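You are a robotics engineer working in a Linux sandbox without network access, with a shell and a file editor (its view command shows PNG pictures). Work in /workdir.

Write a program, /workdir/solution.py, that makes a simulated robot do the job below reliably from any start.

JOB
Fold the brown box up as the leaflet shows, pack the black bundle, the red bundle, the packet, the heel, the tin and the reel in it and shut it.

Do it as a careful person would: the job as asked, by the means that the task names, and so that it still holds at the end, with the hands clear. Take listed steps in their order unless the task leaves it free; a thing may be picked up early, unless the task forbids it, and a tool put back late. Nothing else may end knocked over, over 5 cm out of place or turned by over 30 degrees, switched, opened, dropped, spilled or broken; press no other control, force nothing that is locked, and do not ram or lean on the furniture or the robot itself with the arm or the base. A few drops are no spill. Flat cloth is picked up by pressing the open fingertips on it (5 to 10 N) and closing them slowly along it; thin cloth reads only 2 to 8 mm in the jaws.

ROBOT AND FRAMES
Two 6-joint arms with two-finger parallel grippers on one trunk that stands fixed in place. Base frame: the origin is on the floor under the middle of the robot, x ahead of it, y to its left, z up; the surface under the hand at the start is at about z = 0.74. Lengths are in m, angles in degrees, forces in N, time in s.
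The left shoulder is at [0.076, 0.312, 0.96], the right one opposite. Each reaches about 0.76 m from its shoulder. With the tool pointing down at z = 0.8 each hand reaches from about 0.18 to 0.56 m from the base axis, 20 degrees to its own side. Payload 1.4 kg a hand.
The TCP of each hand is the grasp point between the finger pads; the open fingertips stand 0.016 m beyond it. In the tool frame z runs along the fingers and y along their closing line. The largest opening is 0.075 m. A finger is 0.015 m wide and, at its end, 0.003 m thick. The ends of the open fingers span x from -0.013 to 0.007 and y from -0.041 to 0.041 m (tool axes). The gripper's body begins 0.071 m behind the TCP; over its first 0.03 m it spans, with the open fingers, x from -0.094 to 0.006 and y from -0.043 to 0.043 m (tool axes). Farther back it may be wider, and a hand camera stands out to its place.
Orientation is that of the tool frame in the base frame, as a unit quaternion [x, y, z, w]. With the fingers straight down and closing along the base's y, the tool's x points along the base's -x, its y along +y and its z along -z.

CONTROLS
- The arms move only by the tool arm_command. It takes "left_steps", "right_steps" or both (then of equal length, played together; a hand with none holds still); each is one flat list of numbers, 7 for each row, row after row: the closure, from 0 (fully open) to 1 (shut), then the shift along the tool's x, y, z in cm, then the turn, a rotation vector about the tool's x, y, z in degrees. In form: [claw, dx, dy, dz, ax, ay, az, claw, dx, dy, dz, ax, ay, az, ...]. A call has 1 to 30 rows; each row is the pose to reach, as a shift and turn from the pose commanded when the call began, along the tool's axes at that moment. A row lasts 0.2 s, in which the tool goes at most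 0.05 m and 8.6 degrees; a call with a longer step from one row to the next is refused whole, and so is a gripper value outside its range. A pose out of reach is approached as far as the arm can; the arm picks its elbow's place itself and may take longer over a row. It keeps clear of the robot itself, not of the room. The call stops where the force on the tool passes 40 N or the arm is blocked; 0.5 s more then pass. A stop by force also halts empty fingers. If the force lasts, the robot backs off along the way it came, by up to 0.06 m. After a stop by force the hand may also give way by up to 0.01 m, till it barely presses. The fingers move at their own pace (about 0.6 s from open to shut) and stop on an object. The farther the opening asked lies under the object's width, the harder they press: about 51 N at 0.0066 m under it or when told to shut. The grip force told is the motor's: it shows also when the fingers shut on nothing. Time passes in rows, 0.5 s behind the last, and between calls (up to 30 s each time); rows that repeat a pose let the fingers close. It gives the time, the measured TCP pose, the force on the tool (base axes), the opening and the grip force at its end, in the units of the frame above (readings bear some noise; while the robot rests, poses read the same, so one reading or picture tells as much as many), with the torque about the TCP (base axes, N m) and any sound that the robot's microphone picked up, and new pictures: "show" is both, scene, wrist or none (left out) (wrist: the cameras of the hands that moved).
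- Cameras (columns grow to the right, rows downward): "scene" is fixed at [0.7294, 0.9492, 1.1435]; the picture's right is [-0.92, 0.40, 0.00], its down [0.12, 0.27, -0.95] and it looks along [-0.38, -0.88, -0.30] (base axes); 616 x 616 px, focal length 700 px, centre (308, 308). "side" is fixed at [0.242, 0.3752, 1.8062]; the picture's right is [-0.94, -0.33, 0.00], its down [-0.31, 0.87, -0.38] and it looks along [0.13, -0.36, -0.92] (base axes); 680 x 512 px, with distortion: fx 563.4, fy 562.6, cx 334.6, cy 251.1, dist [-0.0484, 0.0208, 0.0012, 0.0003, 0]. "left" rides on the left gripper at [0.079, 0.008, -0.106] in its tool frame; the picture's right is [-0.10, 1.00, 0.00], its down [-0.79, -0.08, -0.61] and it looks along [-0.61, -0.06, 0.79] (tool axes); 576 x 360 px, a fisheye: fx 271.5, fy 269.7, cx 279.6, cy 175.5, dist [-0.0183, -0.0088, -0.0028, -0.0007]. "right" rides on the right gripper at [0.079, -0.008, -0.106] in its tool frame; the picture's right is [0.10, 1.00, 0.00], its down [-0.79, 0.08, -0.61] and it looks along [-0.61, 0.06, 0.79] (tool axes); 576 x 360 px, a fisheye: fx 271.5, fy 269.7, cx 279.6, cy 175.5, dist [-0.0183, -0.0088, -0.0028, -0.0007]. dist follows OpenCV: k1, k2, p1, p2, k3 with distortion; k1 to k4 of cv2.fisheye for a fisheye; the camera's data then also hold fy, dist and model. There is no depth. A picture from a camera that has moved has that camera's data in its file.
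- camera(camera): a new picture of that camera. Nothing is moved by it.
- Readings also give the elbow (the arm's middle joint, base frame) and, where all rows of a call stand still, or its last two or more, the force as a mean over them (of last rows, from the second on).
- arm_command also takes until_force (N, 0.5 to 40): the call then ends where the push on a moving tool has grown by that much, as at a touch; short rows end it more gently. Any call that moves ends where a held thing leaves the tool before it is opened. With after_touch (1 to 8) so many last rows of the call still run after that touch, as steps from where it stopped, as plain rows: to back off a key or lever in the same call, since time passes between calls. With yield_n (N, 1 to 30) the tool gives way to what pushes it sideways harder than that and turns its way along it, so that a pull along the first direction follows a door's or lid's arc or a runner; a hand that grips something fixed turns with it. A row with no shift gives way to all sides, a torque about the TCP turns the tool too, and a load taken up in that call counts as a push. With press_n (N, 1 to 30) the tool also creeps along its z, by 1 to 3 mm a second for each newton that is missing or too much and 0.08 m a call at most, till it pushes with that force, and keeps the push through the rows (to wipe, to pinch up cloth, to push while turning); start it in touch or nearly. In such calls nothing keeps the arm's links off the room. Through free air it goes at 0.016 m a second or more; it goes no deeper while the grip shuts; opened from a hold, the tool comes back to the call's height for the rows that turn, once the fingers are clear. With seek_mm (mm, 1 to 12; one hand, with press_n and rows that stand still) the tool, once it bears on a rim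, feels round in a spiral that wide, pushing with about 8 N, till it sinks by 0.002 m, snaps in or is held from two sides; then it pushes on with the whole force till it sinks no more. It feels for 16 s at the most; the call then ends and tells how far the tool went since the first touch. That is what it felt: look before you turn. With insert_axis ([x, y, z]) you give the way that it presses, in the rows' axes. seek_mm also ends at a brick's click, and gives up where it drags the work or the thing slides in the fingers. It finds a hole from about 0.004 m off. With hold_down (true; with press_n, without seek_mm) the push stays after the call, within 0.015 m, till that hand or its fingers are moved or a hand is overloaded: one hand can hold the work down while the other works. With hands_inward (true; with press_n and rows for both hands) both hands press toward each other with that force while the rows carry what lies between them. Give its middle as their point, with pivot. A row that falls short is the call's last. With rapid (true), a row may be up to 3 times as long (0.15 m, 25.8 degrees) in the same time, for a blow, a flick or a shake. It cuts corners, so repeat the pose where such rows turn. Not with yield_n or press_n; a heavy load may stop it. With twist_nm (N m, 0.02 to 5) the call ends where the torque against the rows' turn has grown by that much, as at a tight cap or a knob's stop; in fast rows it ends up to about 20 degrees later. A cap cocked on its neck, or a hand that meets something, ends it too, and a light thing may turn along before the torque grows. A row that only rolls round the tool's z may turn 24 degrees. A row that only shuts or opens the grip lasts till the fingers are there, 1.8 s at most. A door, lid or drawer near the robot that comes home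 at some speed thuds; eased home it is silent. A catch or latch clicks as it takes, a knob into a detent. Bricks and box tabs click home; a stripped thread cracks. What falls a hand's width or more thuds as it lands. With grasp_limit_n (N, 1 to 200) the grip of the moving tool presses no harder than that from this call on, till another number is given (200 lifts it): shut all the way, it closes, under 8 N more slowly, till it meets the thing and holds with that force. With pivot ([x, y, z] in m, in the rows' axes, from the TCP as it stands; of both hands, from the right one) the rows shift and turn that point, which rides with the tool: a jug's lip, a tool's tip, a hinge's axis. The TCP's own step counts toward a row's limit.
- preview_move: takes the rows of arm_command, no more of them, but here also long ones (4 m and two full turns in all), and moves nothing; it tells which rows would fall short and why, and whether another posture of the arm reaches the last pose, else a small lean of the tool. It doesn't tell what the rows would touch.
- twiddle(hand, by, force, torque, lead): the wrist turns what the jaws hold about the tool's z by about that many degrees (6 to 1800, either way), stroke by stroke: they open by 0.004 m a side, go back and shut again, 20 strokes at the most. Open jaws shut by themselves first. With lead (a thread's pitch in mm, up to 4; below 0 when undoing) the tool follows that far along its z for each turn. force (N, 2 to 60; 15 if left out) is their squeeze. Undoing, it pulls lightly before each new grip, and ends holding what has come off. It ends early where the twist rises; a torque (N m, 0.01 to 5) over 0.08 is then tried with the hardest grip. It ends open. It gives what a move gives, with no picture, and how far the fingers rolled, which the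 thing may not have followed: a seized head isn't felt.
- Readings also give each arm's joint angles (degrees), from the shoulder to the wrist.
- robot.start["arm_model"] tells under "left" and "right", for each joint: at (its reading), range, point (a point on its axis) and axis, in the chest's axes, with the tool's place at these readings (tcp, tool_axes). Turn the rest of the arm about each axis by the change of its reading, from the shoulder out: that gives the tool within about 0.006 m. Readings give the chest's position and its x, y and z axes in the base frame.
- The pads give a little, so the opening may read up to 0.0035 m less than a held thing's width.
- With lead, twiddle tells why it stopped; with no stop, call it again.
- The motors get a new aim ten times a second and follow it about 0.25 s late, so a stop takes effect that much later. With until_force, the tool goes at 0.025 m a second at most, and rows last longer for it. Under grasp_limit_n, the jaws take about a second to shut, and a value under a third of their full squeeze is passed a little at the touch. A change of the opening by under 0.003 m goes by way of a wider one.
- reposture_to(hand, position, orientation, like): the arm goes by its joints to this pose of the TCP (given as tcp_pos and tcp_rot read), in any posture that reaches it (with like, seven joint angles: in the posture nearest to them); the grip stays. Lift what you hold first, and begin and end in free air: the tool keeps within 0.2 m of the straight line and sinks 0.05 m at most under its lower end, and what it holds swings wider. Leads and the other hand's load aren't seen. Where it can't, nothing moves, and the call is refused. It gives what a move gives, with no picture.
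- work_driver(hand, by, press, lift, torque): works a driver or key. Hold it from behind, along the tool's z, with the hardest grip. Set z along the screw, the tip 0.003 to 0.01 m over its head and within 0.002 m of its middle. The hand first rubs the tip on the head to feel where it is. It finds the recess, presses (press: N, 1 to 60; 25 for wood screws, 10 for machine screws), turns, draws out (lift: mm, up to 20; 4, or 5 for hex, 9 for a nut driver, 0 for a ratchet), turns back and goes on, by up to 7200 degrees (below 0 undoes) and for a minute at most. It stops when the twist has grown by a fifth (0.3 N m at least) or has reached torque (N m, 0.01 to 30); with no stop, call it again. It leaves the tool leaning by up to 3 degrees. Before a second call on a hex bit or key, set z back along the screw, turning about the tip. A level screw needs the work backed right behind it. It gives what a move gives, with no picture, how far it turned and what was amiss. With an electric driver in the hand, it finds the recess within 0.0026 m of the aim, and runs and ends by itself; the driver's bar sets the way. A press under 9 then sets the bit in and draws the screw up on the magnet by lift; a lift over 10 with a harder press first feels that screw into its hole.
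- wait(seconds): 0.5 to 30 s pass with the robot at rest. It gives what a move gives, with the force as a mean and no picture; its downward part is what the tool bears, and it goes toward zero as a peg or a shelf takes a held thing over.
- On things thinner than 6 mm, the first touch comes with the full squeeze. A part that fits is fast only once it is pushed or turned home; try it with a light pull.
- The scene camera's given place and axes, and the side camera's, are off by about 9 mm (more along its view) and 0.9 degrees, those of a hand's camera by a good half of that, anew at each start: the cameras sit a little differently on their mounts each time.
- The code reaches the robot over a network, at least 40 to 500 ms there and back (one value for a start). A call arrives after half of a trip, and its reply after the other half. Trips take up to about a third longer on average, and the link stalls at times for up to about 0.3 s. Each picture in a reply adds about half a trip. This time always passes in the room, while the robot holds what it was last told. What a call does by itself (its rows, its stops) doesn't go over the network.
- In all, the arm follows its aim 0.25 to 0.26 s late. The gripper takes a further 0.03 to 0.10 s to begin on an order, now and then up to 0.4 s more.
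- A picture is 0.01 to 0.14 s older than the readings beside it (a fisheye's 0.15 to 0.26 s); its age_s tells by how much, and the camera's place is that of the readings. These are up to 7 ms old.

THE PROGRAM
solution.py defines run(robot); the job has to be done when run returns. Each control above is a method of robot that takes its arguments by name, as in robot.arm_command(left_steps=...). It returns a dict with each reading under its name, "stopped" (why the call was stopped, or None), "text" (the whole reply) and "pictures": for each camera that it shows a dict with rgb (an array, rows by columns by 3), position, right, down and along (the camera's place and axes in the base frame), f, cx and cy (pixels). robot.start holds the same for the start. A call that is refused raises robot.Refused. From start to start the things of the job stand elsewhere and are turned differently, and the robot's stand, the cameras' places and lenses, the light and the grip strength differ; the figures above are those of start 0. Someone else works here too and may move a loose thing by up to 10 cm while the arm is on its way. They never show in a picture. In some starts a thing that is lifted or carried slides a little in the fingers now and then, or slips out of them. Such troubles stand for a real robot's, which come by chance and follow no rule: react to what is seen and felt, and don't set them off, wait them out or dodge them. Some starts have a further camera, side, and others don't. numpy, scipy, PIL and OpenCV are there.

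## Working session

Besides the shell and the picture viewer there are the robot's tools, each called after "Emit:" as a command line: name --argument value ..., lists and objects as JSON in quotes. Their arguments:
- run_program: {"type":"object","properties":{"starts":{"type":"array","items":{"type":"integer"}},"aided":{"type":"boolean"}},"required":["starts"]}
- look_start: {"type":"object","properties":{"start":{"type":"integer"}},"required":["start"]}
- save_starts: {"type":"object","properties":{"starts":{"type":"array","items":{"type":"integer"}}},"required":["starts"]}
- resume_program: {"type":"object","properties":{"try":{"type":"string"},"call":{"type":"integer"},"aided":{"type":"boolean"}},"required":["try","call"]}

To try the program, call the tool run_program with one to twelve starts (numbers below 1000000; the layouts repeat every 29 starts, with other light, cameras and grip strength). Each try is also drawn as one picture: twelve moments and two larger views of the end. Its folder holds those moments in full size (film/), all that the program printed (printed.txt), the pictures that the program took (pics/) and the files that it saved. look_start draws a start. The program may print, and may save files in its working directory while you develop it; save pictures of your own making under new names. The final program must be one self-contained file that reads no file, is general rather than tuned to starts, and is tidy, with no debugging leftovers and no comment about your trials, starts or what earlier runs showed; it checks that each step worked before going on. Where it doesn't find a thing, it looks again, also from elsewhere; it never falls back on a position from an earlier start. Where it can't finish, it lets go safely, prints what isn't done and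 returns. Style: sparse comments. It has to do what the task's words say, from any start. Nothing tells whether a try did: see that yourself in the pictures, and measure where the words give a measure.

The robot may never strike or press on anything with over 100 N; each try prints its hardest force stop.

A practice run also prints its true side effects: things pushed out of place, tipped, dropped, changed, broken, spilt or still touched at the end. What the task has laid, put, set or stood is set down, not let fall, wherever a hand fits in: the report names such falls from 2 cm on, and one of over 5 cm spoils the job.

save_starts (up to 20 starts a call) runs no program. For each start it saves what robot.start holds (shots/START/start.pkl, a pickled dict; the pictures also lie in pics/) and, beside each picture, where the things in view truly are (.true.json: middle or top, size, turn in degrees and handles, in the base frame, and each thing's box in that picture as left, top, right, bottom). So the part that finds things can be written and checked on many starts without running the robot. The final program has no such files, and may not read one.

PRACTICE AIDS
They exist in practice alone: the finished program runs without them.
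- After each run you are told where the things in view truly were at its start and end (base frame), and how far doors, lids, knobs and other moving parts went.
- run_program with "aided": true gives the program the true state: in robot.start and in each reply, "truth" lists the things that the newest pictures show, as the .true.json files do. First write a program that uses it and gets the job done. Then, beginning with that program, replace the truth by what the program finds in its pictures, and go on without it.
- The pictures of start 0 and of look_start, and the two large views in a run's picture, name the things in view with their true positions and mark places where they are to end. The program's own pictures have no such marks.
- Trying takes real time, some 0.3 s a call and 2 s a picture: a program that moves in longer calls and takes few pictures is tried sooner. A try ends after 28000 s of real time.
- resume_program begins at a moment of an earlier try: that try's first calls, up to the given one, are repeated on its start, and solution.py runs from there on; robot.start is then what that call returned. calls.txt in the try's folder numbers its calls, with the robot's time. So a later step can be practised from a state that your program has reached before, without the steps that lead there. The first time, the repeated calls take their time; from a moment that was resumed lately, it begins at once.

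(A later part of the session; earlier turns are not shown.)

```bash
cd /workdir && cat src/g_moves.py src/j_job.py
```

```text
# ---- looking and moving

# Fingertip places over the table with their leans, for the survey and for measuring the arms' errors.
WATCH = (335, 240, 250, 6, 24, 110)
SURVEY = [(300, 230, 255, 8, 0, 180), (470, 290, 225, 10, 0, 90), (310, 270, 250, 8, 0, 90), WATCH]
SEARCH = [(330, 130, 240, 10, 0, 150), (470, 200, 215, 25, 0, 180), (280, 340, 240, 0, 0, 130)]
TOUR = [(300, 200, 100, 0, 0, 150), (330, 80, 85, 0, 0, 180), (350, 25, 85, 15, 25, 180), (460, 40, 90, 15, 22, 180),
        (360, 130, 95, 10, 45, 180), (430, 130, 90, 22, 0, 180), (455, 110, 90, -4, 5, 160), (490, 220, 90, 0, 0, 110),
        (450, 50, 150, -8, 32, 110), (400, -30, 100, 28, 15, 90), (390, 75, 85, 0, 0, 90), (290, 10, 100, 0, 25, 90),
        (290, 70, 90, 8, -12, 80), (270, 140, 110, 0, 40, 95), WATCH]
CAMERA_SIGMA = np.repeat([2.5, 0.6], 3)


class Worker:
    def __init__(self, robot):
        self.rig = Rig(robot)
        self.hands = self.rig.hands
        self.box, self.white = None, {}
        self.angles, self.doubt = dict.fromkeys(HINGES, 0.0), dict.fromkeys(HINGES, 0.4)
        self.offset = dict.fromkeys(HANDS, np.eye(4))

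    def picture(self, hand):
        picture = self.rig.picture(hand)
        if self.white:
            picture.develop(self.white[hand], self.hands[hand].mount)
        return picture

    def survey(self, poses=SURVEY, hands=HANDS):
        pictures = []
        for place in poses:
            self.rig.move(**{h: [Step(self.over_table(h, *place), 75, pace=40, swing=True), Step()] for h in hands})
            pictures += map(self.picture, hands)
        return pictures

    def calibrate(self):
        """Measures the cameras' mounts and colours and the arms' errors, with the flat blank as the gauge."""
        def sight(pictures, box):
            return Sighting(pictures, box, self.angles, [0.01] * 6, self.doubt, np.repeat([15, 3], 3)).refine()

        pictures = self.survey()
        for name, hand in self.hands.items():
            own = [p for p in pictures if p.hand == name]
            self.white[name], hand.mount = find_white(own), fit_mount(own, hand.mount)
            for picture in own:
                self.rig.locate(picture).develop(self.white[name], hand.mount)
        for _ in range(3):
            box = search_box(pictures, on_table(400, 0), self.angles, 200, 60)
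            tours = [self.survey(TOUR, [hand]) for hand in HANDS]
            sightings = [sight([p], box) for p in pictures + tours[0] + tours[1]]
            good = [s for s in sightings if s.matched > 20 and s.share > 0.85]
            if min(sum(s.pictures[0].hand == hand for s in good) for hand in HANDS) >= 8:
                self.box, misses = calibrate(self.hands, good, box)
                if np.mean(misses > 4) < 0.08:
                    pictures = [self.rig.locate(p) for p in pictures]
                    self.look()
                    if apart(self.box, flat(box))[0] < 40:
                        return pictures
            for hand in self.hands.values():
                hand.arm.set_error(0 * hand.arm.error)
            pictures = self.survey()
        raise Failed("the flat blank was not found")

    def expect(self, doubt, angles):
        self.angles.update(angles)
        self.doubt.update(dict.fromkeys(angles, doubt))

    def look(self, *hands, near=False, tipped=False, scan=()):
        """Updates the box's pose and folds; `near` also keeps what the pictures show of each arm's error."""
        pictures = [self.picture(hand) for hand in hands or HANDS]

        def sight(box, sigma):
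            seen = Sighting(pictures, box, self.angles, sigma, self.doubt, CAMERA_SIGMA).refine()
            for hinge in scan:
                seen.scan(hinge, np.arange(-4, 126, 3.0))
            return seen

        seen = sight(self.box, [8, 8, 5, 3, 3, 4]) if tipped else sight(flat(self.box), [6, 6, 0.3, 0.2, 0.2, 2])
        if seen.share < 0.7 and not tipped:
            wide = sight(search_box(pictures, flat(self.box), self.angles, 120, 30), [10, 10, 0.3, 0.2, 0.2, 4])
            if wide.share > seen.share + 0.15 and wide.matched > seen.matched:
                seen = wide
        self.box, self.angles = seen.box, seen.angles
        self.doubt = {n: min(self.doubt[n], 2 + 1.5 * seen.doubt[n]) for n in HINGES}
        self.offset = dict.fromkeys(HANDS, np.eye(4))
        if near:
            self.offset.update({p.hand: p.T @ inv(camera) for p, camera in zip(pictures, seen.cameras)})
        return seen

    def frame(self, hand):
        return self.offset[hand] @ self.box

    def at(self, hand, tip, z=-Z, x=-X, point=TIP, frame=None):
        m = MIRROR[hand]
        return (self.frame(hand) if frame is None else frame) @ tool(m * tip, m * z, m * x, m * point)

    def over_table(self, hand, x, y, z, *angles):
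        return self.at(hand, [x, y, z], *lean(*angles), frame=on_table(0, 0))

    def way(self, hand, v):
        return self.frame(hand)[:3, :3] @ (MIRROR[hand] * v)

    def where(self, hand, point=TIP):
        return MIRROR[hand] * apply(inv(self.frame(hand)) @ self.hands[hand].T, MIRROR[hand] * point)

    def go(self, hand, *steps, squeeze=None):
        self.rig.move(squeeze, **{hand: steps})

    def attempt(self, hand, *steps, squeeze=None):
        try:
            self.go(hand, *steps, squeeze=squeeze)
        except Stopped:
            return False
        return True

    def eased(self, hand, T):
        """T with the fingers tipped away from the arm's foot as far as its reach demands."""
        arm, tip = self.hands[hand].arm, apply(T, TIP)
        for deg in range(0, 61, 4):
            M = about(tip, np.cross(tip - arm.points[0], Z), deg) @ T
            q, room = arm.solve(M)
            if room > -np.inf and q[2] > 32 and q[3] < arm.high[3] - 4:
                return M
        return T

    def travel(self, hand, T, gap=None, height=110.0, pace=15.0):
        """Up, across and down to T."""
        A = self.hands[hand].goal
        top = max(TABLE + height, min(A[2, 3], T[2, 3]))
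        up, over = (self.eased(hand, pose(Z * max(0, top - M[2, 3])) @ M) for M in (A, T))
        if self.hands[hand].astray:
            self.go(hand, Step(up, pace=20))
            self.rig.resync(hand)
        self.go(hand, Step(up, pace=20), Step(over, gap, pace=40, swing=True), Step(T, pace=pace))

    def park(self, *hands):
        for hand in hands or HANDS:
            H, T = self.hands[hand], self.over_table(hand, *WATCH)
            if apart(H.goal, T)[0] > 15:
                up = self.eased(hand, pose(Z * max(0, TABLE + 170 - H.goal[2, 3])) @ H.goal)
                self.go(hand, Step(up, pace=20), Step(T, pace=40, swing=True), Step(gap=75, rows=2))
                self.rig.resync(hand)

    def hold(self, hand, x, y, force, inward):
        """Pins the bottom to the table."""
        leaning = lean(np.interp(x, [0, 100], [10, 15]), inward)
        self.travel(hand, self.at(hand, [x, y, 25], *leaning), 0)
        self.go(hand, Step(self.at(hand, [x, y, -3], *leaning), pace=6))
        self.go(hand, Step(pose(-2 * Z) @ self.hands[hand].T, push=-force * Z, rows=3))

    def let_up(self, hand, by=25):
        self.go(hand, Step(rows=2), Step(self.eased(hand, pose(by * Z) @ self.hands[hand].goal), pace=10))

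    def let_go(self, hand, gap=30, by=55):
        H = self.hands[hand]
        if H.push.any():
            self.attempt(hand, Step(H.T, rows=3))
        self.attempt(hand, Step(None, gap, rows=3))
        self.go(hand, Step(H.goal @ pose(-by * Z), pace=14))

    def against(self, hand, panel, angles, spot, z, x, away=0.0):
        """The pose in which the shut fingers touch a panel's outer face, their tip over this spot of the blank."""
        F, m = frames({**self.angles, **angles})[panel], MIRROR[hand]
        T = tool(apply(F, m * [*spot, 0]), m * z, m * x)
        P = apply(inv(F) @ T, FINGERS)
        depth = P[depth_in(PANELS[panel][3], P) > 0, 2].max()
        T = pose(-(depth + away) * F[:3, 2]) @ T
        T = T @ pose(Z * max(0, 3.5 - apply(T, FINGERS)[:, 2].min()) / T[2, 2])
        return self.frame(hand) @ T, self.frame(hand)[:3, :3] @ F[:3, 2]

    def grip_on(self, hand, panel, angles, spot, into, flat_side):
        """The pose for gripping a panel at a spot of the blank, the fingers pointing along `into` on it."""
        F, m = frames({**self.angles, **angles})[panel], MIRROR[hand]
        return self.frame(hand) @ F @ tool(m * [*spot, MID], m * [*into, 0], m * [*flat_side, 0])

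    def push_over(self, hand, panel, spot, leaning, end, force, back, dwell=0, also=lambda a: {}):
        """Pushes a panel round its crease, leaning on it as hard as it takes, and follows it as it springs back."""
        H, first, steps = self.hands[hand], self.angles[panel], []

        def at(a, away=0.0):
            return self.against(hand, panel, {panel: a, **also(a)}, spot, *leaning(a), away)

        for a in np.linspace(first, end, int((end - first) / 8) + 2):
            T, normal = at(a)
            steps.append(Step(T, push=normal * force * min(1, (a - first) / 20), pace=6))
        self.go(hand, *steps)
        most = 2.5 * force
        for _ in range(6):
            self.go(hand, Step(T, push=normal * force, pace=5, rows=2))
            short = (apply(T, TIP) - H.tip) @ normal
            if short < 1.5 or force >= most:
                break
            force = min(most, force + 0.8 * short / H.give(normal))
        if dwell:
            self.rig.wait(dwell)
        self.go(hand, *[Step(at(a, 3)[0], pace=6) for a in np.linspace(end, end - back, 7)[1:]])


# ---- shutting the lid, and the job as a whole

LID_LEANS = leans((48, -18, 52, 180), (90, -10, 45, 180), (115, -6, 44, 170), (150, -8, 32, 110), (180, -5, 25, 100))


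class Job(Packer):
    def __init__(self, robot):
        super().__init__(robot)
        self.load = dict.fromkeys(HANDS, 0.0)
        self.left_to_do = ["fold the box", "pack the things", "shut the lid"]

    def follow(self, **legs):
        """One short move of each hand named. A hand that falls short along its way leans harder the next time."""
        try:
            self.rig.move(**{h: [Step(T, 0, way * self.load[h] + drag, pace=8, rows=2)]
                             for h, (T, way, _, drag) in legs.items()})
        except Stopped:
            self.load = {h: load / 2 for h, load in self.load.items()}
            return
        for hand, (T, way, most, _) in legs.items():
            H = self.hands[hand]
            self.load[hand] = np.clip(self.load[hand] + 0.7 * ((apply(T, TIP) - H.tip) @ way) / H.give(way), 0, most)

    def on_lid(self, back, lid, most=6.0, drag=1.0, away=0.0):
        """The left fingers push near the lid's crease, so that the back wall rises before the lid comes down."""
        spot = [np.interp(back + lid, [40, 100, 130], values) for values in ([215, 193, 173], [80, 55, 45])]
        T, normal = self.against("left", "lid", dict(back=back, lid=lid), spot, *LID_LEANS(back + lid), away)
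        return T, normal, most, np.cross(normal, self.box[:3, 1]) * drag

    def in_front(self, x, z, most=7.0, y=-38, forward=29):
        return self.at("right", [x, y, z], *lean(forward, 15, 90)), self.box[:3, 0], most, 0 * Z

    def on_flap(self, lid, flap, away=0.0):
        return *self.against("right", "flap", dict(back=90, lid=lid, flap=flap), (306, -38), *lean(29, 15, 90), away), 7, 0 * Z

    def lower_lid(self):
        """Pushes the lid over till the wings are inside, with the right fingers before the box as a stop."""
        back, lid = self.angles["back"], self.angles["lid"]
        self.travel("right", self.in_front(-92, 35)[0], 0)
        T = self.on_lid(back, lid, away=12)[0]
        self.travel("left", T @ pose(-75 * Z), 0, height=150)
        self.go("left", Step(T, pace=12))
        self.load.update(left=0.5, right=0.0)
        keys = [(60, max(lid, 20) + 5, 0), (90, max(lid + 10, 33), 0), (93, 50, 0.5), (94, 59, 1)]
        keys = [(back, lid, 0)] + [key for key in keys[:-1] if key[0] + key[1] > back + lid + 8] + keys[-1:]
        for back, lid, drag in between(keys, 4):
            self.follow(left=self.on_lid(back, lid, 6, drag), right=self.in_front(-84, 35))
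        self.load["right"] = 0
        for x, z in ((-104, 45), (-108, 104)):
            self.follow(left=self.on_lid(90, 60), right=self.in_front(x, z, 0))
        self.expect(2.5, dict(back=90))
        self.expect(8, dict(lid=63))

    def tuck_flap(self):
        """Bends the flap past upright with the right fingertips and goes down with it behind the front wall."""
        def pressed(lid):
            return self.in_front(-62, 23 + 148.7 * np.cos(np.radians(lid)))

        self.look(near=True)
        self.look(near=True)
        lid, flap = self.angles["back"] + self.angles["lid"] - 90, self.angles["flap"]
        if not 52 < lid < 73:
            raise Failed("the lid is not where the flap can be tucked")
        self.follow(left=self.on_lid(90, lid - 2), right=self.on_flap(lid, flap, 9))
        for fold in np.linspace(flap, 100, 4):
            self.follow(left=self.on_lid(90, lid, 10), right=self.on_flap(lid, fold))
        for fold in (lid, lid, lid, *np.arange(lid + 2.5, 80, 2.5)):
            self.follow(left=self.on_lid(90, fold + 2, 10), right=pressed(fold))
        self.load["right"] = 0
        self.follow(left=self.on_lid(90, 82, 10, 1.5), right=self.in_front(-100, 88, 0))
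        self.expect(5, dict(lid=78))
        self.expect(20, dict(flap=90))
        self.look(near=True, scan=["flap"])
        if self.angles["flap"] < 82:
            raise Failed("the flap stayed outside")

    def shut(self):
        self.stand(self.loading("right"))
        self.lower_lid()
        self.tuck_flap()
        for lid in (86, 90):
            self.follow(left=self.on_lid(90, lid, 10, 1.5))
        self.go("right", Step(self.in_front(-90, 105, forward=15)[0], pace=10))
        for z in (100, 70, 55, 48, 44, 42, 42):
            self.follow(right=(self.in_front(-50, z, y=58, forward=8)[0], -Z, 12, 0 * Z))
        self.let_go("left", 0, 50)
        self.park("left")
        self.let_up("right", 60)
        self.rig.wait(20)
        self.expect(6, dict(back=88, lid=89, flap=90))

    def ensure(self, what, done, act, *hinges):
        """Repeats an action till the pictures show that it has worked."""
        for _ in range(4):
            if done():
                return
            try:
                act()
            except Failed:
                self.recover()
                self.expect(25, {n: self.angles[n] for n in hinges})
            self.park()
            self.look(scan=hinges)
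        if not done():
            raise Failed(what)

    def stand(self, target, within=(12, 5)):
        """Slides the box to a place, by the best hold that it offers."""
        def slide():
            raised = [hand for hand in HANDS if self.angles[hand + " side"] > 55]
            if not raised:
                return self.slide_blank()
            hand = max(raised, key=lambda h: min(apply(B, MIRROR[h] * [-76, 200, 0])[0] for B in (self.box, target)))
            self.park(OTHER[hand])
            if self.latched() and apply(self.box, MIRROR[hand] * [-76, 130, 0])[0] > 240:
                self.take_front(hand, 31)
            else:
                self.take_wall(hand)
            self.shift_box(hand, target)
            self.let_go(hand, 40)

        self.ensure("the box could not be moved", lambda: np.less(apart(self.box, target), within).all(), slide)

    def latched(self):
        return self.rig.clicks >= 2 and self.angles["top"] + self.angles["inner"] > 160

    def fold_side(self, hand):
        def act():
            self.stand(self.home, (22, 7))
            self.side_up(hand)

        self.ensure(f"the {hand} side is not up", lambda: self.angles[hand + " side"] > 68, act, hand + " side")

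    def fold_ears(self):
        for hand in HANDS[::-1]:
            def act():
                self.stand(self.home, (22, 7))
                self.ears_in(hand)

            self.ensure(f"the {hand} ears are not in", lambda: not self.ears_out(hand), act,
                        *(f"{hand} {which} ear" for which in self.ears_out(hand)))

    def fold(self):
        def front():
            self.fold_ears()
            self.front_up()

        def wing(hand):
            self.fold_ears()
            self.wing_in(hand)

        for hand in HANDS:
            self.fold_side(hand)
        self.fold_ears()
        self.ensure("the front wall is not locked", self.latched, front, "front", "top", "inner")
        self.expect(1, dict(front=90, top=82, inner=98))
        for hand in HANDS[::-1]:
            self.ensure(f"the {hand} wing is not in", lambda: self.angles[hand + " wing"] > 80, lambda: wing(hand),
                        "back", "lid", hand + " wing")
        self.ensure("the flap is not in", lambda: self.angles["flap"] > 58, self.flap_in, "back", "lid", "flap")

    def fill(self):
        """Packs one side's things, the near ones first, then the other side's, and looks whether any is left."""
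        for _ in range(3):
            for hand in HANDS:
                own = [name for name in self.loose if SLOTS[name][1] * SIDE[hand] > 0]
                while own:
                    self.stand(self.loading(hand), (25, 10))
                    own.sort(key=lambda name: not self.in_reach(self.hand_for(name), name))
                    self.pack(own.pop(0))
                self.park()
            self.locate(SLOTS, self.survey(SURVEY[1:]))
            self.look()
            self.loose = [n for n, T in self.places.items() if T is not None and not self.in_box(T, "left")]
            self.places = {n: T if n in self.loose else None for n, T in self.places.items()}
            if not self.loose:
                return
        raise Failed(f"these are not in the box: {', '.join(self.loose)}")

    def close(self):
        self.ensure("the lid does not stay shut", lambda: self.angles["back"] + self.angles["lid"] > 171
                    and self.angles["flap"] > 70, self.shut, "back", "lid", "flap")


def run(robot):
    job = Job(robot)
    try:
        job.prepare()
        for stage in (job.fold, job.fill, job.close):
            stage()
            job.left_to_do.pop(0)
        print("The box is folded, packed and shut.")
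    except Failed as problem:
        print(f"Stopped, because {problem}. Not done: {', '.join(job.left_to_do)}.")
        job.recover()
```

```bash
cd /workdir && cat src/h_fold.py; cat t/x4.py t/dbg.py last.sh mk.sh
```

```text
# ---- folding

SIDE_LEANS = leans((90, 10, 45, 180), (135, 10, 25, 180))
EAR_LEANS = {"front": leans((0, -13, 44, 95), (25, -5, 40, 92), (45, 6, 34, 90), (90, 12, 10, 80), (150, 8, -12, 80)),
             "back": leans((0, 0, 28, 180), (90, -6, 5, 180), (150, -3, -10, 160))}
SIDE_FOLD = {"left": 147, "right": 138}
EAR_FOLDS = {"front": ((-122, 128), 146), "back": ((122, 128), 158)}
EARS = {"front": 76, "back": 85}                        # flatter ears jam their wall
ROLL_LEAN = lean(0, 25, 90)
EDGE_GRIPS = {"wing": ((244, 128), (-0.6, -1), (-1, 0)), "flap": ((301, 36), (-1, -0.6), (0, 1))}


class Folder(Worker):
    """Card springs back by some 40 %, so every crease is folded well past the angle at which it is to rest."""
    home = grip = None

    def pinch_ear(self, hand):
        """Tries to grip the flat back ear across its width, one finger in the slit beside it."""
        H, gap = self.hands[hand], 58

        def spot(z):
            return self.at(hand, [96, 103, z], *lean(25, 0.5), TIP - Y * gap / 2)

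        self.travel(hand, spot(16), gap, height=20 if apart(H.goal, spot(16))[0] < 60 else 110)
        self.look(hand, near=True)
        self.go(hand, Step(spot(8), gap, pace=4))
        self.look(hand, near=True)
        self.attempt(hand, Step(spot(0), pace=3), Step(spot(0), push=-8 * Z, rows=2))
        for opening, rows in ((53, 1), (49, 1), (45.7, 1), (42.5, 3), (39, 1)):
            self.attempt(hand, Step(None, opening, push=-8 * Z, rows=rows))
        if H.gap > 41.3:
            self.attempt(hand, Step(None, 30, push=-6 * Z, rows=2), Step(pose(Z) @ H.T, rows=2))
        return H.gap > 41

    def side_up(self, hand):
        H, name, other = self.hands[hand], hand + " side", OTHER[hand]
        self.hold(other, 0, 65, 18, 25)
        self.look(near=True)
        for _ in range(8):
            if self.angles[name] > 10:
                break
            if self.pinch_ear(hand):
                crease = apply(self.frame(hand), MIRROR[hand] * [0, 106.5, MID])
                path = [about(crease, SIDE[hand] * self.box[:3, 0], a) @ H.T for a in (8, 16, 24, 32, 40, 48, 30)]
                self.attempt(hand, *[Step(T, pace=4) for T in path])
                self.let_go(hand, 52, 30)
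                self.expect(12, {name: 15})
                self.look(near=True)
            else:
                self.let_up(hand, 14)
        else:
            raise Failed("the side wall stayed flat")

        def under(out):
            return pose(self.way(hand, out * Y)) @ self.against(hand, name, {}, (10, 147), *SIDE_LEANS(0), 2)[0]

        self.travel(hand, pose(4 * Z) @ under(22), 0, height=70)
        self.look(near=True)
        self.rig.move(**{hand: [Step(under(18), pace=4), Step(under(0), pace=5)],
                         other: [Step(push=self.way(hand, [0, 3.5, -21]), rows=2)]})
        self.push_over(hand, name, (10, 142), SIDE_LEANS, SIDE_FOLD[hand], 7, 60, 20)
        self.expect(10, {name: 84})
        self.expect(10, {f"{hand} {which} ear": -5 for which in EARS})
        self.let_up(hand, 50)
        self.park(hand)
        self.let_up(other)

    def ear_in(self, hand, which):
        name, wall, leaning = f"{hand} {which} ear", hand + " side", EAR_LEANS[which]
        spot, end = EAR_FOLDS[which]
        dwell = 15 if which == "back" or self.angles[name] > 30 else 0
        T = self.against(hand, name, {}, spot, *leaning(self.angles[name]), 16)[0]
        self.travel(hand, pose(self.way(hand, rot(X, self.angles[wall]) @ Y * 40)) @ T, 0, height=80)
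        self.look(near=True)
        side = self.angles[wall]
        self.go(hand, Step(self.against(hand, name, {}, spot, *leaning(self.angles[name]), 16)[0], pace=10))
        self.push_over(hand, name, spot, leaning, end, 1.3, 55, dwell,
                       lambda a: {wall: min(side + np.interp(a, [0, 10, 40, 90, 150], [0, 18, 18, 4, -3]),
                                           np.interp(a, [35, 70], [87, 77]))})
        self.expect(14, {name: 0.56 * end})
        self.expect(7, {wall: side - 4})
        self.let_up(hand, 45)

    def ears_out(self, hand):
        """The ears of one side that are still in the way of their wall."""
        return [w for w, least in EARS.items() if self.angles[f"{hand} {w} ear"] < least and self.angles[w] < 20]

    def ears_in(self, hand):
        self.hold(OTHER[hand], 112, 42, 19, 22)
        for which in self.ears_out(hand):
            self.ear_in(hand, which)
        self.park(hand)
        self.let_up(OTHER[hand], 60)

    def take_wall(self, hand):
        """Grips a side wall deep down and stands it upright."""
        H, name = self.hands[hand], hand + " side"

        def at(least=0.0):
            return self.grip_on(hand, name, {name: max(least, self.angles[name])}, (26, 121), (0.14, -1), (-1, 0))

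        self.travel(hand, at() @ pose(-50 * Z), 30, height=125)
        self.look(near=True)
        self.go(hand, Step(at(), pace=8), Step(at(), 0, rows=4))
        self.check_grip(hand, 1, 5)
        self.go(hand, Step(at(86), pace=6))
        self.grip = inv(self.box) @ H.goal
        self.expect(4, {name: 86})

    def check_grip(self, hand, least, most):
        if not least < self.hands[hand].gap < most:
            raise Failed(f"the {hand} hand missed its grip")

    def raise_front(self, hand):
        """Lifts the nose of the box for the hand to grip the front strip, and lowers it while the strip is held up."""
        other, y = OTHER[hand], 10

        def held(lift, back, front, bend, force):
            self.box = self.home @ about(318.7 * X, Y, lift) @ about(79 * X, Y, back)
            T = self.grip_on(hand, "inner", dict(front=front, top=bend / 2, inner=bend / 2), (-157, y), (1, -0.47), (0, 1))
            push = rot(Y, lift + back + front) @ Z * force
            return Step(T, push=push, pace=12), Step(self.box @ self.grip, push=-push - Z * force, pace=12)

        def under(back, front, force, away=0.0):
            self.box = self.home @ about(79 * X, Y, back)
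            T, normal = self.against(hand, "inner", dict(front=front, top=0, inner=0), (-160, y),
                                     rot(Y, -back) @ lean(6, 25)[0], Y, away)
            return Step(T, push=normal * force, pace=8), Step(self.box @ self.grip, push=-Z * 2.5 * force, pace=8)

        def both(at, keys):
            self.rig.move(**dict(zip((hand, other), zip(*(at(*key) for key in keys)))))

        self.offset[hand] = np.eye(4)
        if self.angles["front"] < 35:
            self.go(other, held(0, 5, 0, 0, 0)[1], held(14, 10, 0, 0, 0)[1])
            straight, T = (held(14, 10, self.angles["front"], bend, 0)[0].T for bend in (0, 20))
            self.travel(hand, pose(-40 * straight[:3, 2]) @ T, 66, height=215, pace=14)
            self.go(hand, Step(T, pace=12), Step(T, 0, rows=5))
            self.check_grip(hand, 1, 5)
            both(held, between([(14, 10, 0, 20, 0), (10, 11, 22, 18, 3), (0, 13, 66, 12, 3), (0, 12, 92, 10, 3)], 4))
            both(held, [(0, 14, 60, 4, 0)])
            self.let_go(hand, 30, 40)
            self.go(hand, Step(under(14, 46, 0, 9)[0].T @ pose(-45 * Z), 0, pace=15))
        else:
            self.go(other, under(14, 0, 0)[1])
            self.travel(hand, under(14, self.angles["front"], 0, 9)[0].T @ pose(-45 * Z), 0, height=160)
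        self.go(hand, Step(under(14, max(46, self.angles["front"]), 0, 9)[0].T, pace=10))
        both(under, np.linspace((14, max(52, self.angles["front"]), 1), (0, 78, 3), 4))
        self.expect(6, dict(front=74, top=3, inner=3))

    def pin_wall(self, hand):
        """Stands the gripped wall upright and presses it on the table."""
        turn = about(apply(self.box, MIRROR[hand] * [0, 106.5, MID]), SIDE[hand] * self.box[:3, 0], 4)
        self.go(hand, Step(turn @ self.hands[hand].goal, pace=5), Step(None, push=-22 * Z, rows=3))

    def roll_front(self, hand, y=15):
        """Rolls the inner wall over the ears with the far finger; the near one backs the front wall at the end."""
        H = self.hands[hand]

        def spot(total):
            top = min(86, total * 0.8)
            F = frames(dict(front=90, top=top, inner=total - top))["inner"]
            P = apply(F, [-134.8 - np.interp(total, [0, 40, 90, 130, 180], [39, 40, 41, 38, 34]), y, 0])
            return P - X * np.interp(total, [0, 15, 90, 130], [5, 3, 1.5, 0]), F[:3, 2]

        def step(total, force, slack, rows):
            P, normal = spot(total)
            gap = max(0, (45 if total < 90 else P[0] + 80.5) + slack)
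            push = self.way(hand, normal * force * [1 if total < 90 else 0.3, 1, 1])
            return Step(self.at(hand, P, *ROLL_LEAN, TIP + Y * gap / 2), gap, push, pace=6, rows=rows)

        for a in np.linspace(self.angles["front"], 90, 3)[1:]:
            T, normal = self.against(hand, "inner", dict(front=a), (-166, y), *ROLL_LEAN)
            self.go(hand, Step(T, push=normal * 3, pace=6))
        total = self.angles["top"] + self.angles["inner"]
        self.go(hand, step(total, 3, 10, 6))
        self.expect(3, dict(front=90))
        self.expect(40, dict(top=50, inner=10))
        path, force, stuck = np.array([spot(t)[0] for t in range(181)]), 5.0, 0
        for _ in range(45):
            aim = min(total + 20, 140)
            self.go(hand, step(aim, force, np.interp(aim, [110, 140], [10, 3]), 2))
            total = np.linalg.norm((path - self.where(hand, TIP + Y * H.gap / 2))[:, ::2], axis=1).argmin()
            force, stuck = np.clip(force + (aim - total - 4) * 0.15, 3, 16), stuck + (force == 16)
            if total > 130:
                break
            if stuck > 2:                               # let an ear that was swung inward spring back
                self.go(hand, step(total, 1, 10, 2), step(70, 1, 10, 4), step(70, 1, 10, 4))
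                total, force, stuck = 75, 6.0, 0
        else:
            raise Failed("the inner wall does not pass the ears")
        for total in (150, 165, 180):
            self.attempt(hand, step(total, force, -1, 3))
        self.attempt(hand, Step(None, 3, rows=2))
        self.expect(4, dict(top=80, inner=100))
        self.expect(3, {f"{h} side": 89 for h in HANDS} | {f"{h} front ear": 90 for h in HANDS})

    def latch_front(self, hand, y=15):
        """Squeezes the double wall and wipes it downward, so that the tabs sink into the bottom."""
        for _ in range(4):
            T = self.at(hand, [self.where(hand)[0], y, 22], *ROLL_LEAN)
            self.attempt(hand, Step(T, self.hands[hand].gap + 4, pace=6), Step(None, 0, rows=6), squeeze=200)
            self.check_grip(hand, 5, 25)
            for force in (12, 18, 24, 28):
                if self.rig.clicks < 2:
                    self.attempt(hand, Step(None, 0, push=-force * Z, rows=3), squeeze=10)
            self.attempt(hand, Step(None, 15, rows=3), squeeze=200)
            if self.rig.clicks >= 2:
                break

    def front_up(self):
        self.take_wall("right")
        self.raise_front("left")
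        self.pin_wall("right")
        self.look(near=True, scan=["front"])
        if self.angles["front"] < 55:
            raise Failed("the front wall did not rise")
        self.roll_front("left")
        self.latch_front("left")
        self.attempt("left", Step(None, 24, rows=2))
        self.go("left", Step(self.at("left", [-76, 15, 80], *ROLL_LEAN), pace=12))
        self.let_go("right")

    def take_front(self, hand, low=26):
        """Grips the front wall, leaning out of the other hand's way."""
        def at(z):
            return self.at(hand, [-75.7, 80, z], *lean(0, 44, 90))

        self.travel(hand, at(71), 40, height=90)
        self.look(near=True)
        self.go(hand, Step(at(71), pace=10), Step(at(low), pace=10), Step(at(low), 0, rows=4))
        self.check_grip(hand, 6, 13)
        self.look(near=True)
        self.grip = inv(self.frame(hand)) @ self.hands[hand].T

    def placed(self, hand, x=0.0, y=0.0, yaw=0.0):
        return on_table(self.home[0, 3] + x, 0.3 * self.home[1, 3] + SIDE[hand] * y, SIDE[hand] * yaw)

    def loading(self, hand):
        """Where the box stands while this hand packs it: with its lid swung to the other side."""
        return self.placed("left", *{"left": (-5, -15, -25), "right": (45, 0, 28)}[hand])

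    def shift_box(self, hand, target):
        """Slides the box by the hand that grips it."""
        T = target @ self.grip
        self.go(hand, Step(self.hands[hand].T, rows=2), Step(T, pace=7), Step(T, push=-4 * Z, rows=2))
        self.box = target

    def edge_pose(self, hand, panel, back, lid, fold):
        return self.grip_on(hand, panel, {"back": back, "lid": lid, panel: fold}, *EDGE_GRIPS[panel.split()[-1]])

    def take_edge(self, hand, panel, height, tipped=False):
        """Grips a wing or the flap, with the jaws turned a little the way it is to fold."""
        def at(away):
            now = self.angles["back"], self.angles["lid"]
            straight, T = (self.edge_pose(hand, panel, *now, self.angles[panel] + a) for a in (0, 28))
            return pose(-away * straight[:3, 2]) @ T

        self.travel(hand, at(40), 70, height=height)
        self.look(near=True, tipped=tipped)
        self.go(hand, Step(at(40), pace=10), Step(at(0), pace=10), Step(at(0), 0, rows=5))
        self.check_grip(hand, 1, 5)
        self.expect(40, {panel: self.angles[panel] + 28})

    def carry(self, hand, panel, *keys):
        """Leads a gripped panel through rows of: box x, y and yaw, back wall, lid, fold. The other hand leads the box."""
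        B = inv(self.placed(hand)) @ self.box
        now = B[0, 3], SIDE[hand] * B[1, 3], SIDE[hand] * heading(B[:3, 0]), *map(self.angles.get, ("back", "lid", panel))
        steps, holds = [], []
        for a, b in zip((now, *keys), keys):
            for key in between([a, b], int(np.abs(np.subtract(b, a)).max() / 8) + 1):
                self.box = self.placed(hand, *key[:3])
                steps.append(Step(self.edge_pose(hand, panel, *key[3:]), pace=16))
                holds.append(Step(self.box @ self.grip, push=-4 * Z, pace=16))
        self.rig.move(**{hand: steps, OTHER[hand]: holds})
        self.angles.update(zip(("back", "lid", panel), keys[-1][3:]))

    def back_up(self, hand):
        """The other hand tips the box for this one to take its wing, and lowers it while the lid is drawn upright."""
        other, first, wing = OTHER[hand], flat(self.box), hand + " wing"

        def at(yaw, tip, start=self.placed(hand)):
            turn = about(apply(start, -79 * X), Z, SIDE[hand] * yaw)
            return pose([yaw / 3, 0, min(tip / 2, 6)]) @ turn @ start @ about(-79 * X, Y, -tip)

        self.go(other, *[Step(at(34 * (t - 0.3) / 0.7, 30 * t, blend(first, self.placed(hand), t)) @ self.grip, pace=14)
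                         for t in (0.3, 0.65, 1)])
        self.box = at(34, 30)
        self.expect(2.5, {n: self.angles[n] for n in ("back", "lid", "flap")})
        self.take_edge(hand, wing, 150, tipped=True)
        off, steps, holds = self.box @ inv(at(34, 30)), [], []
        for t, back, lid, force in zip((0.2, 0.4, 0.6, 0.8, 1, 1, 1, 1), (14, 28, 42, 56, 70, 85, 98, 108),
                                       (-2, -4, -6, -8, -10, -13, -16, -18), (1.3, 2, 2.4, 2.7, 3, 4, 5, 5.5)):
            B = at(34 - 14 * back / 108, 30 * (1 - t))
            self.box = blend(off @ B, B, t)
            push = self.box[:3, :3] @ rot(Y, -back) @ Z * force
            steps.append(Step(self.edge_pose(hand, wing, back, lid, 28), push=push, pace=16))
            holds.append(Step(B @ self.grip, push=-push / 2 - 14 * t * t * Z, pace=16))
        self.rig.move(**{hand: steps, other: holds})
        self.rig.move(**{hand: [Step(self.edge_pose(hand, wing, 60, 0, 28), pace=16)],
                         other: [Step(B @ self.grip, push=-5 * Z)]})
        self.expect(25, dict(back=60, lid=0))

    def wing_in(self, hand):
        other, wing, first = OTHER[hand], hand + " wing", self.angles["back"] < 20
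        self.take_front(other)
        if first:
            self.back_up(hand)
        else:
            self.shift_box(other, self.placed(hand, -5, 0, 12))
            self.take_edge(hand, wing, 170)
        self.carry(hand, wing, (5, 0, 0, 45, 62 if first else 45, max(50, self.angles[wing])), (30, 10, -18, 45, 45, 120),
                   (45, 20, -30, 45, 54, 167))
        self.rig.wait(30)
        self.carry(hand, wing, (25, 10, -18, 42, 36, 120), (5, 0, -5, 40, 32, 92))
        self.let_go(hand, 40)
        self.expect(8, {"back": 35, "lid": 18, wing: 87})
        self.park(hand)
        self.shift_box(other, self.placed(hand))
        self.let_go(other, 40)

    def flap_in(self):
        self.take_front("right")
        self.shift_box("right", self.placed("left", -40, 0, 36))
        self.take_edge("left", "flap", 200)
        self.carry("left", "flap", (-10, 0, 15, 20, 8, 140), (-5, 0, 15, 34, 16, 74))
        self.let_go("left", 40)
        self.expect(8, dict(back=27, lid=18, flap=70))
        self.park("left")
        self.shift_box("right", self.placed("left", 10))
        self.let_go("right", 40)
import sys
trace(Packer,'slide_blank','drag','pick','set_down',keys=())
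trace(Folder,'pinch_ear','push_over',keys=('side','ear'))
trace(Folder,'take_wall','raise_front','roll_front','latch_front',keys=('front','top','inner','back','side'))
trace(Folder,'back_up','take_edge','carry','take_front',keys=('back','lid','wing','flap'))
trace(Job,'lower_lid','tuck_flap','shut',keys=('back wall','lid','flap'))
def _T(*n): return ' '.join(f"{SHORT(k)}={tru(k).get('now',np.nan):.0f}" for k in n)
_go=Worker.go
def _go2(s,h,*st,**k):
    _go(s,h,*st,**k);f=sys._getframe(1)
    if f.f_code.co_name=='roll_front' and 'aim' in f.f_locals:
        H=s.hands[h];print('     roll aim',int(f.f_locals['aim']),'F %.1f'%f.f_locals['force'],s.where(h,TIP+Y*H.gap/2)[::2],_T('front','top','inner','left side','left front ear','right front ear'))
Worker.go=_go2
_fo=Job.follow
def _fo2(s,**l):
    _fo(s,**l);b=tru('brown box');print('     fol',' '.join(f"{h[0]} {s.load[h]:.1f} {s.where(h).round().astype(int)}" for h in l),_T('back','lid','flap'),b and np.round(np.array(b['centre'][:2])*1000))
Job.follow=_fo2
_pk=Packer.pack
_gl=Packer.glance
def _gl2(s,h,n):
    r=_gl(s,h,n);D['seen']=r and apply(inv(s.box),s.places[n][:3,3]).round();return r
Packer.glance=_gl2
def _pk2(s,n):
    _pk(s,n);t=tru(n);B=true_box({u['name']:u for u in D['reply'].get('truth',[])})
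    print('  packed',n,'in_box',n not in s.loose,'seen',D['seen'],'true',t and B is not None and (apply(inv(B),np.array(t['centre'])*1000).round(),t['tilt']))
Packer.pack=_pk2
_rec=Packer.recover
def _rec2(s):
    e=sys.exc_info()[1]
    if e is not None:
        import traceback;print('  RECOVER',D['calls'],str(e)[:90],[f.name for f in traceback.extract_tb(e.__traceback__) if f.name not in('wrapped','_go2')][-6:]);D['rec']=D.get('rec',0)+1
        if D['rec']>MAXREC: raise RuntimeError('too many')
    _rec(s)
Packer.recover=_rec2
MAXREC=5
def stages(j,first='a'):
    try:
        if first<='a':
            j.prepare();print('home',j.home[:2,3],'middle',j.middle,'edge %.0f'%j.edge,{n:T is not None and apply(inv(j.home),T[:3,3])[:2].round().tolist() for n,T in j.places.items()});save(j,'a')
        if first<='b': j.fold();save(j,'h')
        if first<='h': j.fill();save(j,'p')
        j.close();j.rig.call('camera',camera='scene');print('END ok',_T('back','lid','flap'))
    except Exception as e: oops(e)
    finish()
def run(robot): stages(Job(robot))

import pickle, time as _time
_print = print
def print(*a):
    line = ' '.join(map(str, a))
    if 'OFFLINE' in globals() or line.startswith(('OOPS', 'calls', 'END')): _print(line)
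    if 'OFFLINE' not in globals(): open('log.txt', 'a').write(line + '\n')
np.set_printoptions(precision=1, suppress=True, linewidth=190)
SHORT = lambda n: n.replace('brown box ', '').replace('right ', 'R').replace('left ', 'L').replace('front ', 'f').replace('back ', 'b').replace('lid ', 'l').replace(' ', '')
KEY = lambda n: (lambda k: {'front wall': 'front', 'wall top': 'top', 'inner wall': 'inner', 'back wall': 'back', 'lid flap': 'flap'}.get(k, k))(n.replace('brown box ', '').replace('lid wing', 'wing'))
D = dict(calls=0, reply={}, shots=[], t0=_time.time(), pics=0)
_call = Rig.call
def _call2(self, control, **a):
    r = _call(self, control, **a); D['calls'] += 1; D['reply'] = r
    if control != 'camera': open('replies.txt', 'a').write(f"#{D['calls']} {control} " + ' | '.join(l for l in r['text'].split('\n') if not l.startswith(('chest', 'left_elbow', 'right_elbow', 'truth')) and 'torque' not in l and '_rot' not in l)[:1200] + '\n')
    if control == 'reposture_to': print('   RESYNC', D['calls'], a['hand'])
    if control == 'wait':
        if r['stopped']: print('   WAITSTOP', r['stopped'])
        status('   waited', ('side', 'ear') if not self.clicks else ('wing', 'lid', 'back wall', 'flap'))
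    for l in r['text'].split('\n'):
        if 'heard' in l: print('   SOUND', D['calls'], l[:120])
    return r
Rig.call = _call2
_picture = Rig.picture
def _picture2(self, name):
    p = _picture(self, name); r = D['reply']; D['pics'] += 1
    p.call = D['calls']; p.truth = {t['name']: t for t in r.get('truth', [])}
    D['shots'].append(dict(call=D['calls'], hand=name, T=p.T, q=p.q, way=p.way, gap=p.gap, truth=p.truth, told=self.hands[name].told, data={k: v for k, v in r['pictures'][name].items() if k != 'rgb'}, hands={h: (H.T, H.gap) for h, H in self.hands.items()}))
    return p
Rig.picture = _picture2
_send = Rig.send
def _send2(self, rows, *a):
    r = _send(self, rows, *a); short = [l for l in r['text'].split('\n') if 'out of reach' in l]
    if r['stopped'] or short: print('   STOP', D['calls'], list(rows[0]), str(r['stopped'] or short[0][58:])[:80], *[(self.hands[n].tip - [0, 0, TABLE]).round() for n in rows[0]]); return r
    for n in rows[0]:
        H = self.hands[n]; d = apart(H.sent, H.told)
        if np.linalg.norm(H.push) < 0.5 and (d[0] > 24 or d[1] > 7) and len(rows) < 30: print('   OFF', D['calls'], n, '%.0f mm %.1f deg' % d, H.q, H.force)
    return r
Rig.send = _send2
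def finish():
    pickle.dump(D['shots'], open('shots.pkl', 'wb'))
    print('calls', D['calls'], 'pics', D['pics'], 'real %.0f' % (_time.time() - D['t0']), 'cpu %.0f' % _time.process_time(), 'start', _time.strftime('%H:%M:%S', _time.gmtime(D['t0'])))
def true_box(tr):
    b = tr.get('brown box')
    if not b: return None
    R = rot(Z, b['yaw'] + 90)
    if b['tilt'] > 2: return pose(np.array(b['centre']) * 1000, R @ rot(Y, -b['tilt'])) @ pose(-1.2 * Z)
    return on_table(b['centre'][0] * 1000, b['centre'][1] * 1000, b['yaw'] + 90)
TR = {}
def status(tag='', keys=None):
    tr = {t['name']: t for t in D['reply'].get('truth', [])}; b = tr.get('brown box')
    print(f"#{D['calls']}", tag, b and f"({b['centre'][0]*1000:.0f},{b['centre'][1]*1000:.0f}) y{b['yaw']+90:.0f} t{b['tilt']}", ' '.join(f"{SHORT(KEY(n))}={t['now']:.0f}" for n, t in tr.items() if 'now' in t and abs(t['now']) > 2.5 and (keys is None or any(k in KEY(n) for k in keys))))
_look = Worker.look
def _look2(self, *a, **k):
    import sys
    n0 = len(D['shots']); prior = (self.box, dict(self.angles), dict(self.doubt))
    s = _look(self, *a, **k); tr = {}
    for p in s.pictures: tr.update(p.truth)
    for sh in D['shots'][n0:]: sh.update(look=(n0, prior, k), by=sys._getframe(1).f_code.co_name, cal={h: (H.mount, H.arm.error, self.white[h]) for h, H in self.hands.items()})
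    B = true_box(tr); e = ''
    if B is not None:
        D.setdefault('M', self.box @ inv(B)); E = inv(D['M'] @ B) @ self.box
        e = f"box err {E[:3,3].round().astype(int).tolist()} {heading(E[:3,0]):.0f}"
    A = {KEY(n): t['now'] for n, t in tr.items() if 'now' in t}
    print(f"#{D['calls']} look {sys._getframe(1).f_code.co_name} {''.join(p.hand[0] for p in s.pictures)} n{s.matched} s{s.share:.2f} {e}", ' '.join(f"{SHORT(n)}={A[n]:.0f}({self.angles[n]-A[n]:+.0f}{'?'*int(s.doubt[n]>4)})" for n in HINGES if n in A and (abs(self.angles[n] - A[n]) > 4 or prior[2][n] > 6)))
    return s
Worker.look = _look2
def trace(cls, *names, keys=None):
    for n in names:
        def wrapped(self, *a, _f=getattr(cls, n), _n=n, **k):
            try: r = _f(self, *a, **k)
            except Failed as e: status(f'!! {_n} {e}'); raise
            status(f"{_n} {' '.join(str(x) for x in a if isinstance(x, str))} g{self.hands['left'].gap:.1f}/{self.hands['right'].gap:.1f}", keys); return r
        setattr(cls, n, wrapped)
def save(j, name):
    r = j.rig.robot; j.rig.robot = None; pickle.dump(({k: v for k, v in vars(j).items() if k not in ('rig', 'hands')}, j.rig.clicks, {h: ({k: v for k, v in vars(H).items() if k != 'arm'}, vars(H.arm)) for h, H in j.hands.items()}, D.get('M')), open(name + '.pkl', 'wb')); j.rig.robot = r
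    print('== saved', name, 'at call', D['calls'], 't', D['reply'].get('time_s'))
def restore(cls, robot, path):
    import glob
    a, clicks, hands, D['M'] = pickle.load(open(glob.glob(f'/workdir/runs/{path}.pkl')[0], 'rb'))
    j = cls.__new__(cls); vars(j).update(a); j.rig = Rig.__new__(Rig); j.rig.robot, j.rig.clicks, j.rig.still = robot, clicks, False; j.hands = j.rig.hands = {}
    for h, (u, v) in hands.items():
        H = Hand.__new__(Hand); vars(H).update(u); H.arm = Arm.__new__(Arm); vars(H.arm).update(v); j.hands[h] = H; q = H.q; H.read(robot.start)
        if np.abs(q - H.q).max() > 2: print('restore mismatch', h, H.q - q)
    return j
def oops(e):
    import traceback
    print('OOPS', repr(e)[:200], [f'{f.name}:{f.lineno}' for f in traceback.extract_tb(e.__traceback__) if f.name != 'wrapped'][-6:])
def snap(j, *cams):
    for c in cams: j.rig.call('camera', camera=c)
def tru(n): return next((t for t in D['reply'].get('truth', []) if KEY(t['name']) == n), {})
def see(j, *names):
    got = {}
    for c in ('side', 'scene', 'left', 'right'):
        if all(n in got for n in names): break
        try: j.rig.call('camera', camera=c)
        except Exception: continue
        got.update({KEY(t['name']): t.get('now') for t in D['reply'].get('truth', [])})
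    return [got.get(n) for n in names]
def watch_push(every=4):
    po = Worker.push_over
    def po2(s, hand, panel, spot, *a, **k):
        go = Worker.go; par = PANELS[panel][0]
        def go2(s, h, *st, **k):
            for i in range(0, len(st), every):
                go(s, h, *st[i:i + every], **k); e, w = see(s, panel, par); H = s.hands[h]
                F = frames({**s.angles, panel: e or 0, par: w or 0})[panel]; L = apply(inv(s.frame(h) @ F), H.tip) * MIRROR[h]
                print('     ', SHORT(panel), e, 'wall', w, 'tip on blank', L, 'lag', s.frame(h)[:3, :3].T @ (H.tip - apply(H.goal, TIP)), 'F %.1f' % np.linalg.norm(H.push))
        Worker.go = go2
        try: po(s, hand, panel, spot, *a, **k)
        finally: Worker.go = go
    Worker.push_over = po2
#!/bin/bash
cd /workdir; date +%H:%M; n=$(ls runs | tail -1 | cut -c1-3)
for d in runs/${n}_*${2}; do echo "== $d"; grep -vE "${3:-zzzz}" $d/log.txt | sed 's/np.float64//g; s/\(\.[0-9]\)[0-9]\{6,\}/\1/g' | tail -${1:-60} | cut -c1-190; done
#!/bin/bash
cd /workdir; cat src/*.py t/dbg.py "$@" > solution.py; python3 -c "import ast;ast.parse(open('/workdir/solution.py').read())"
```

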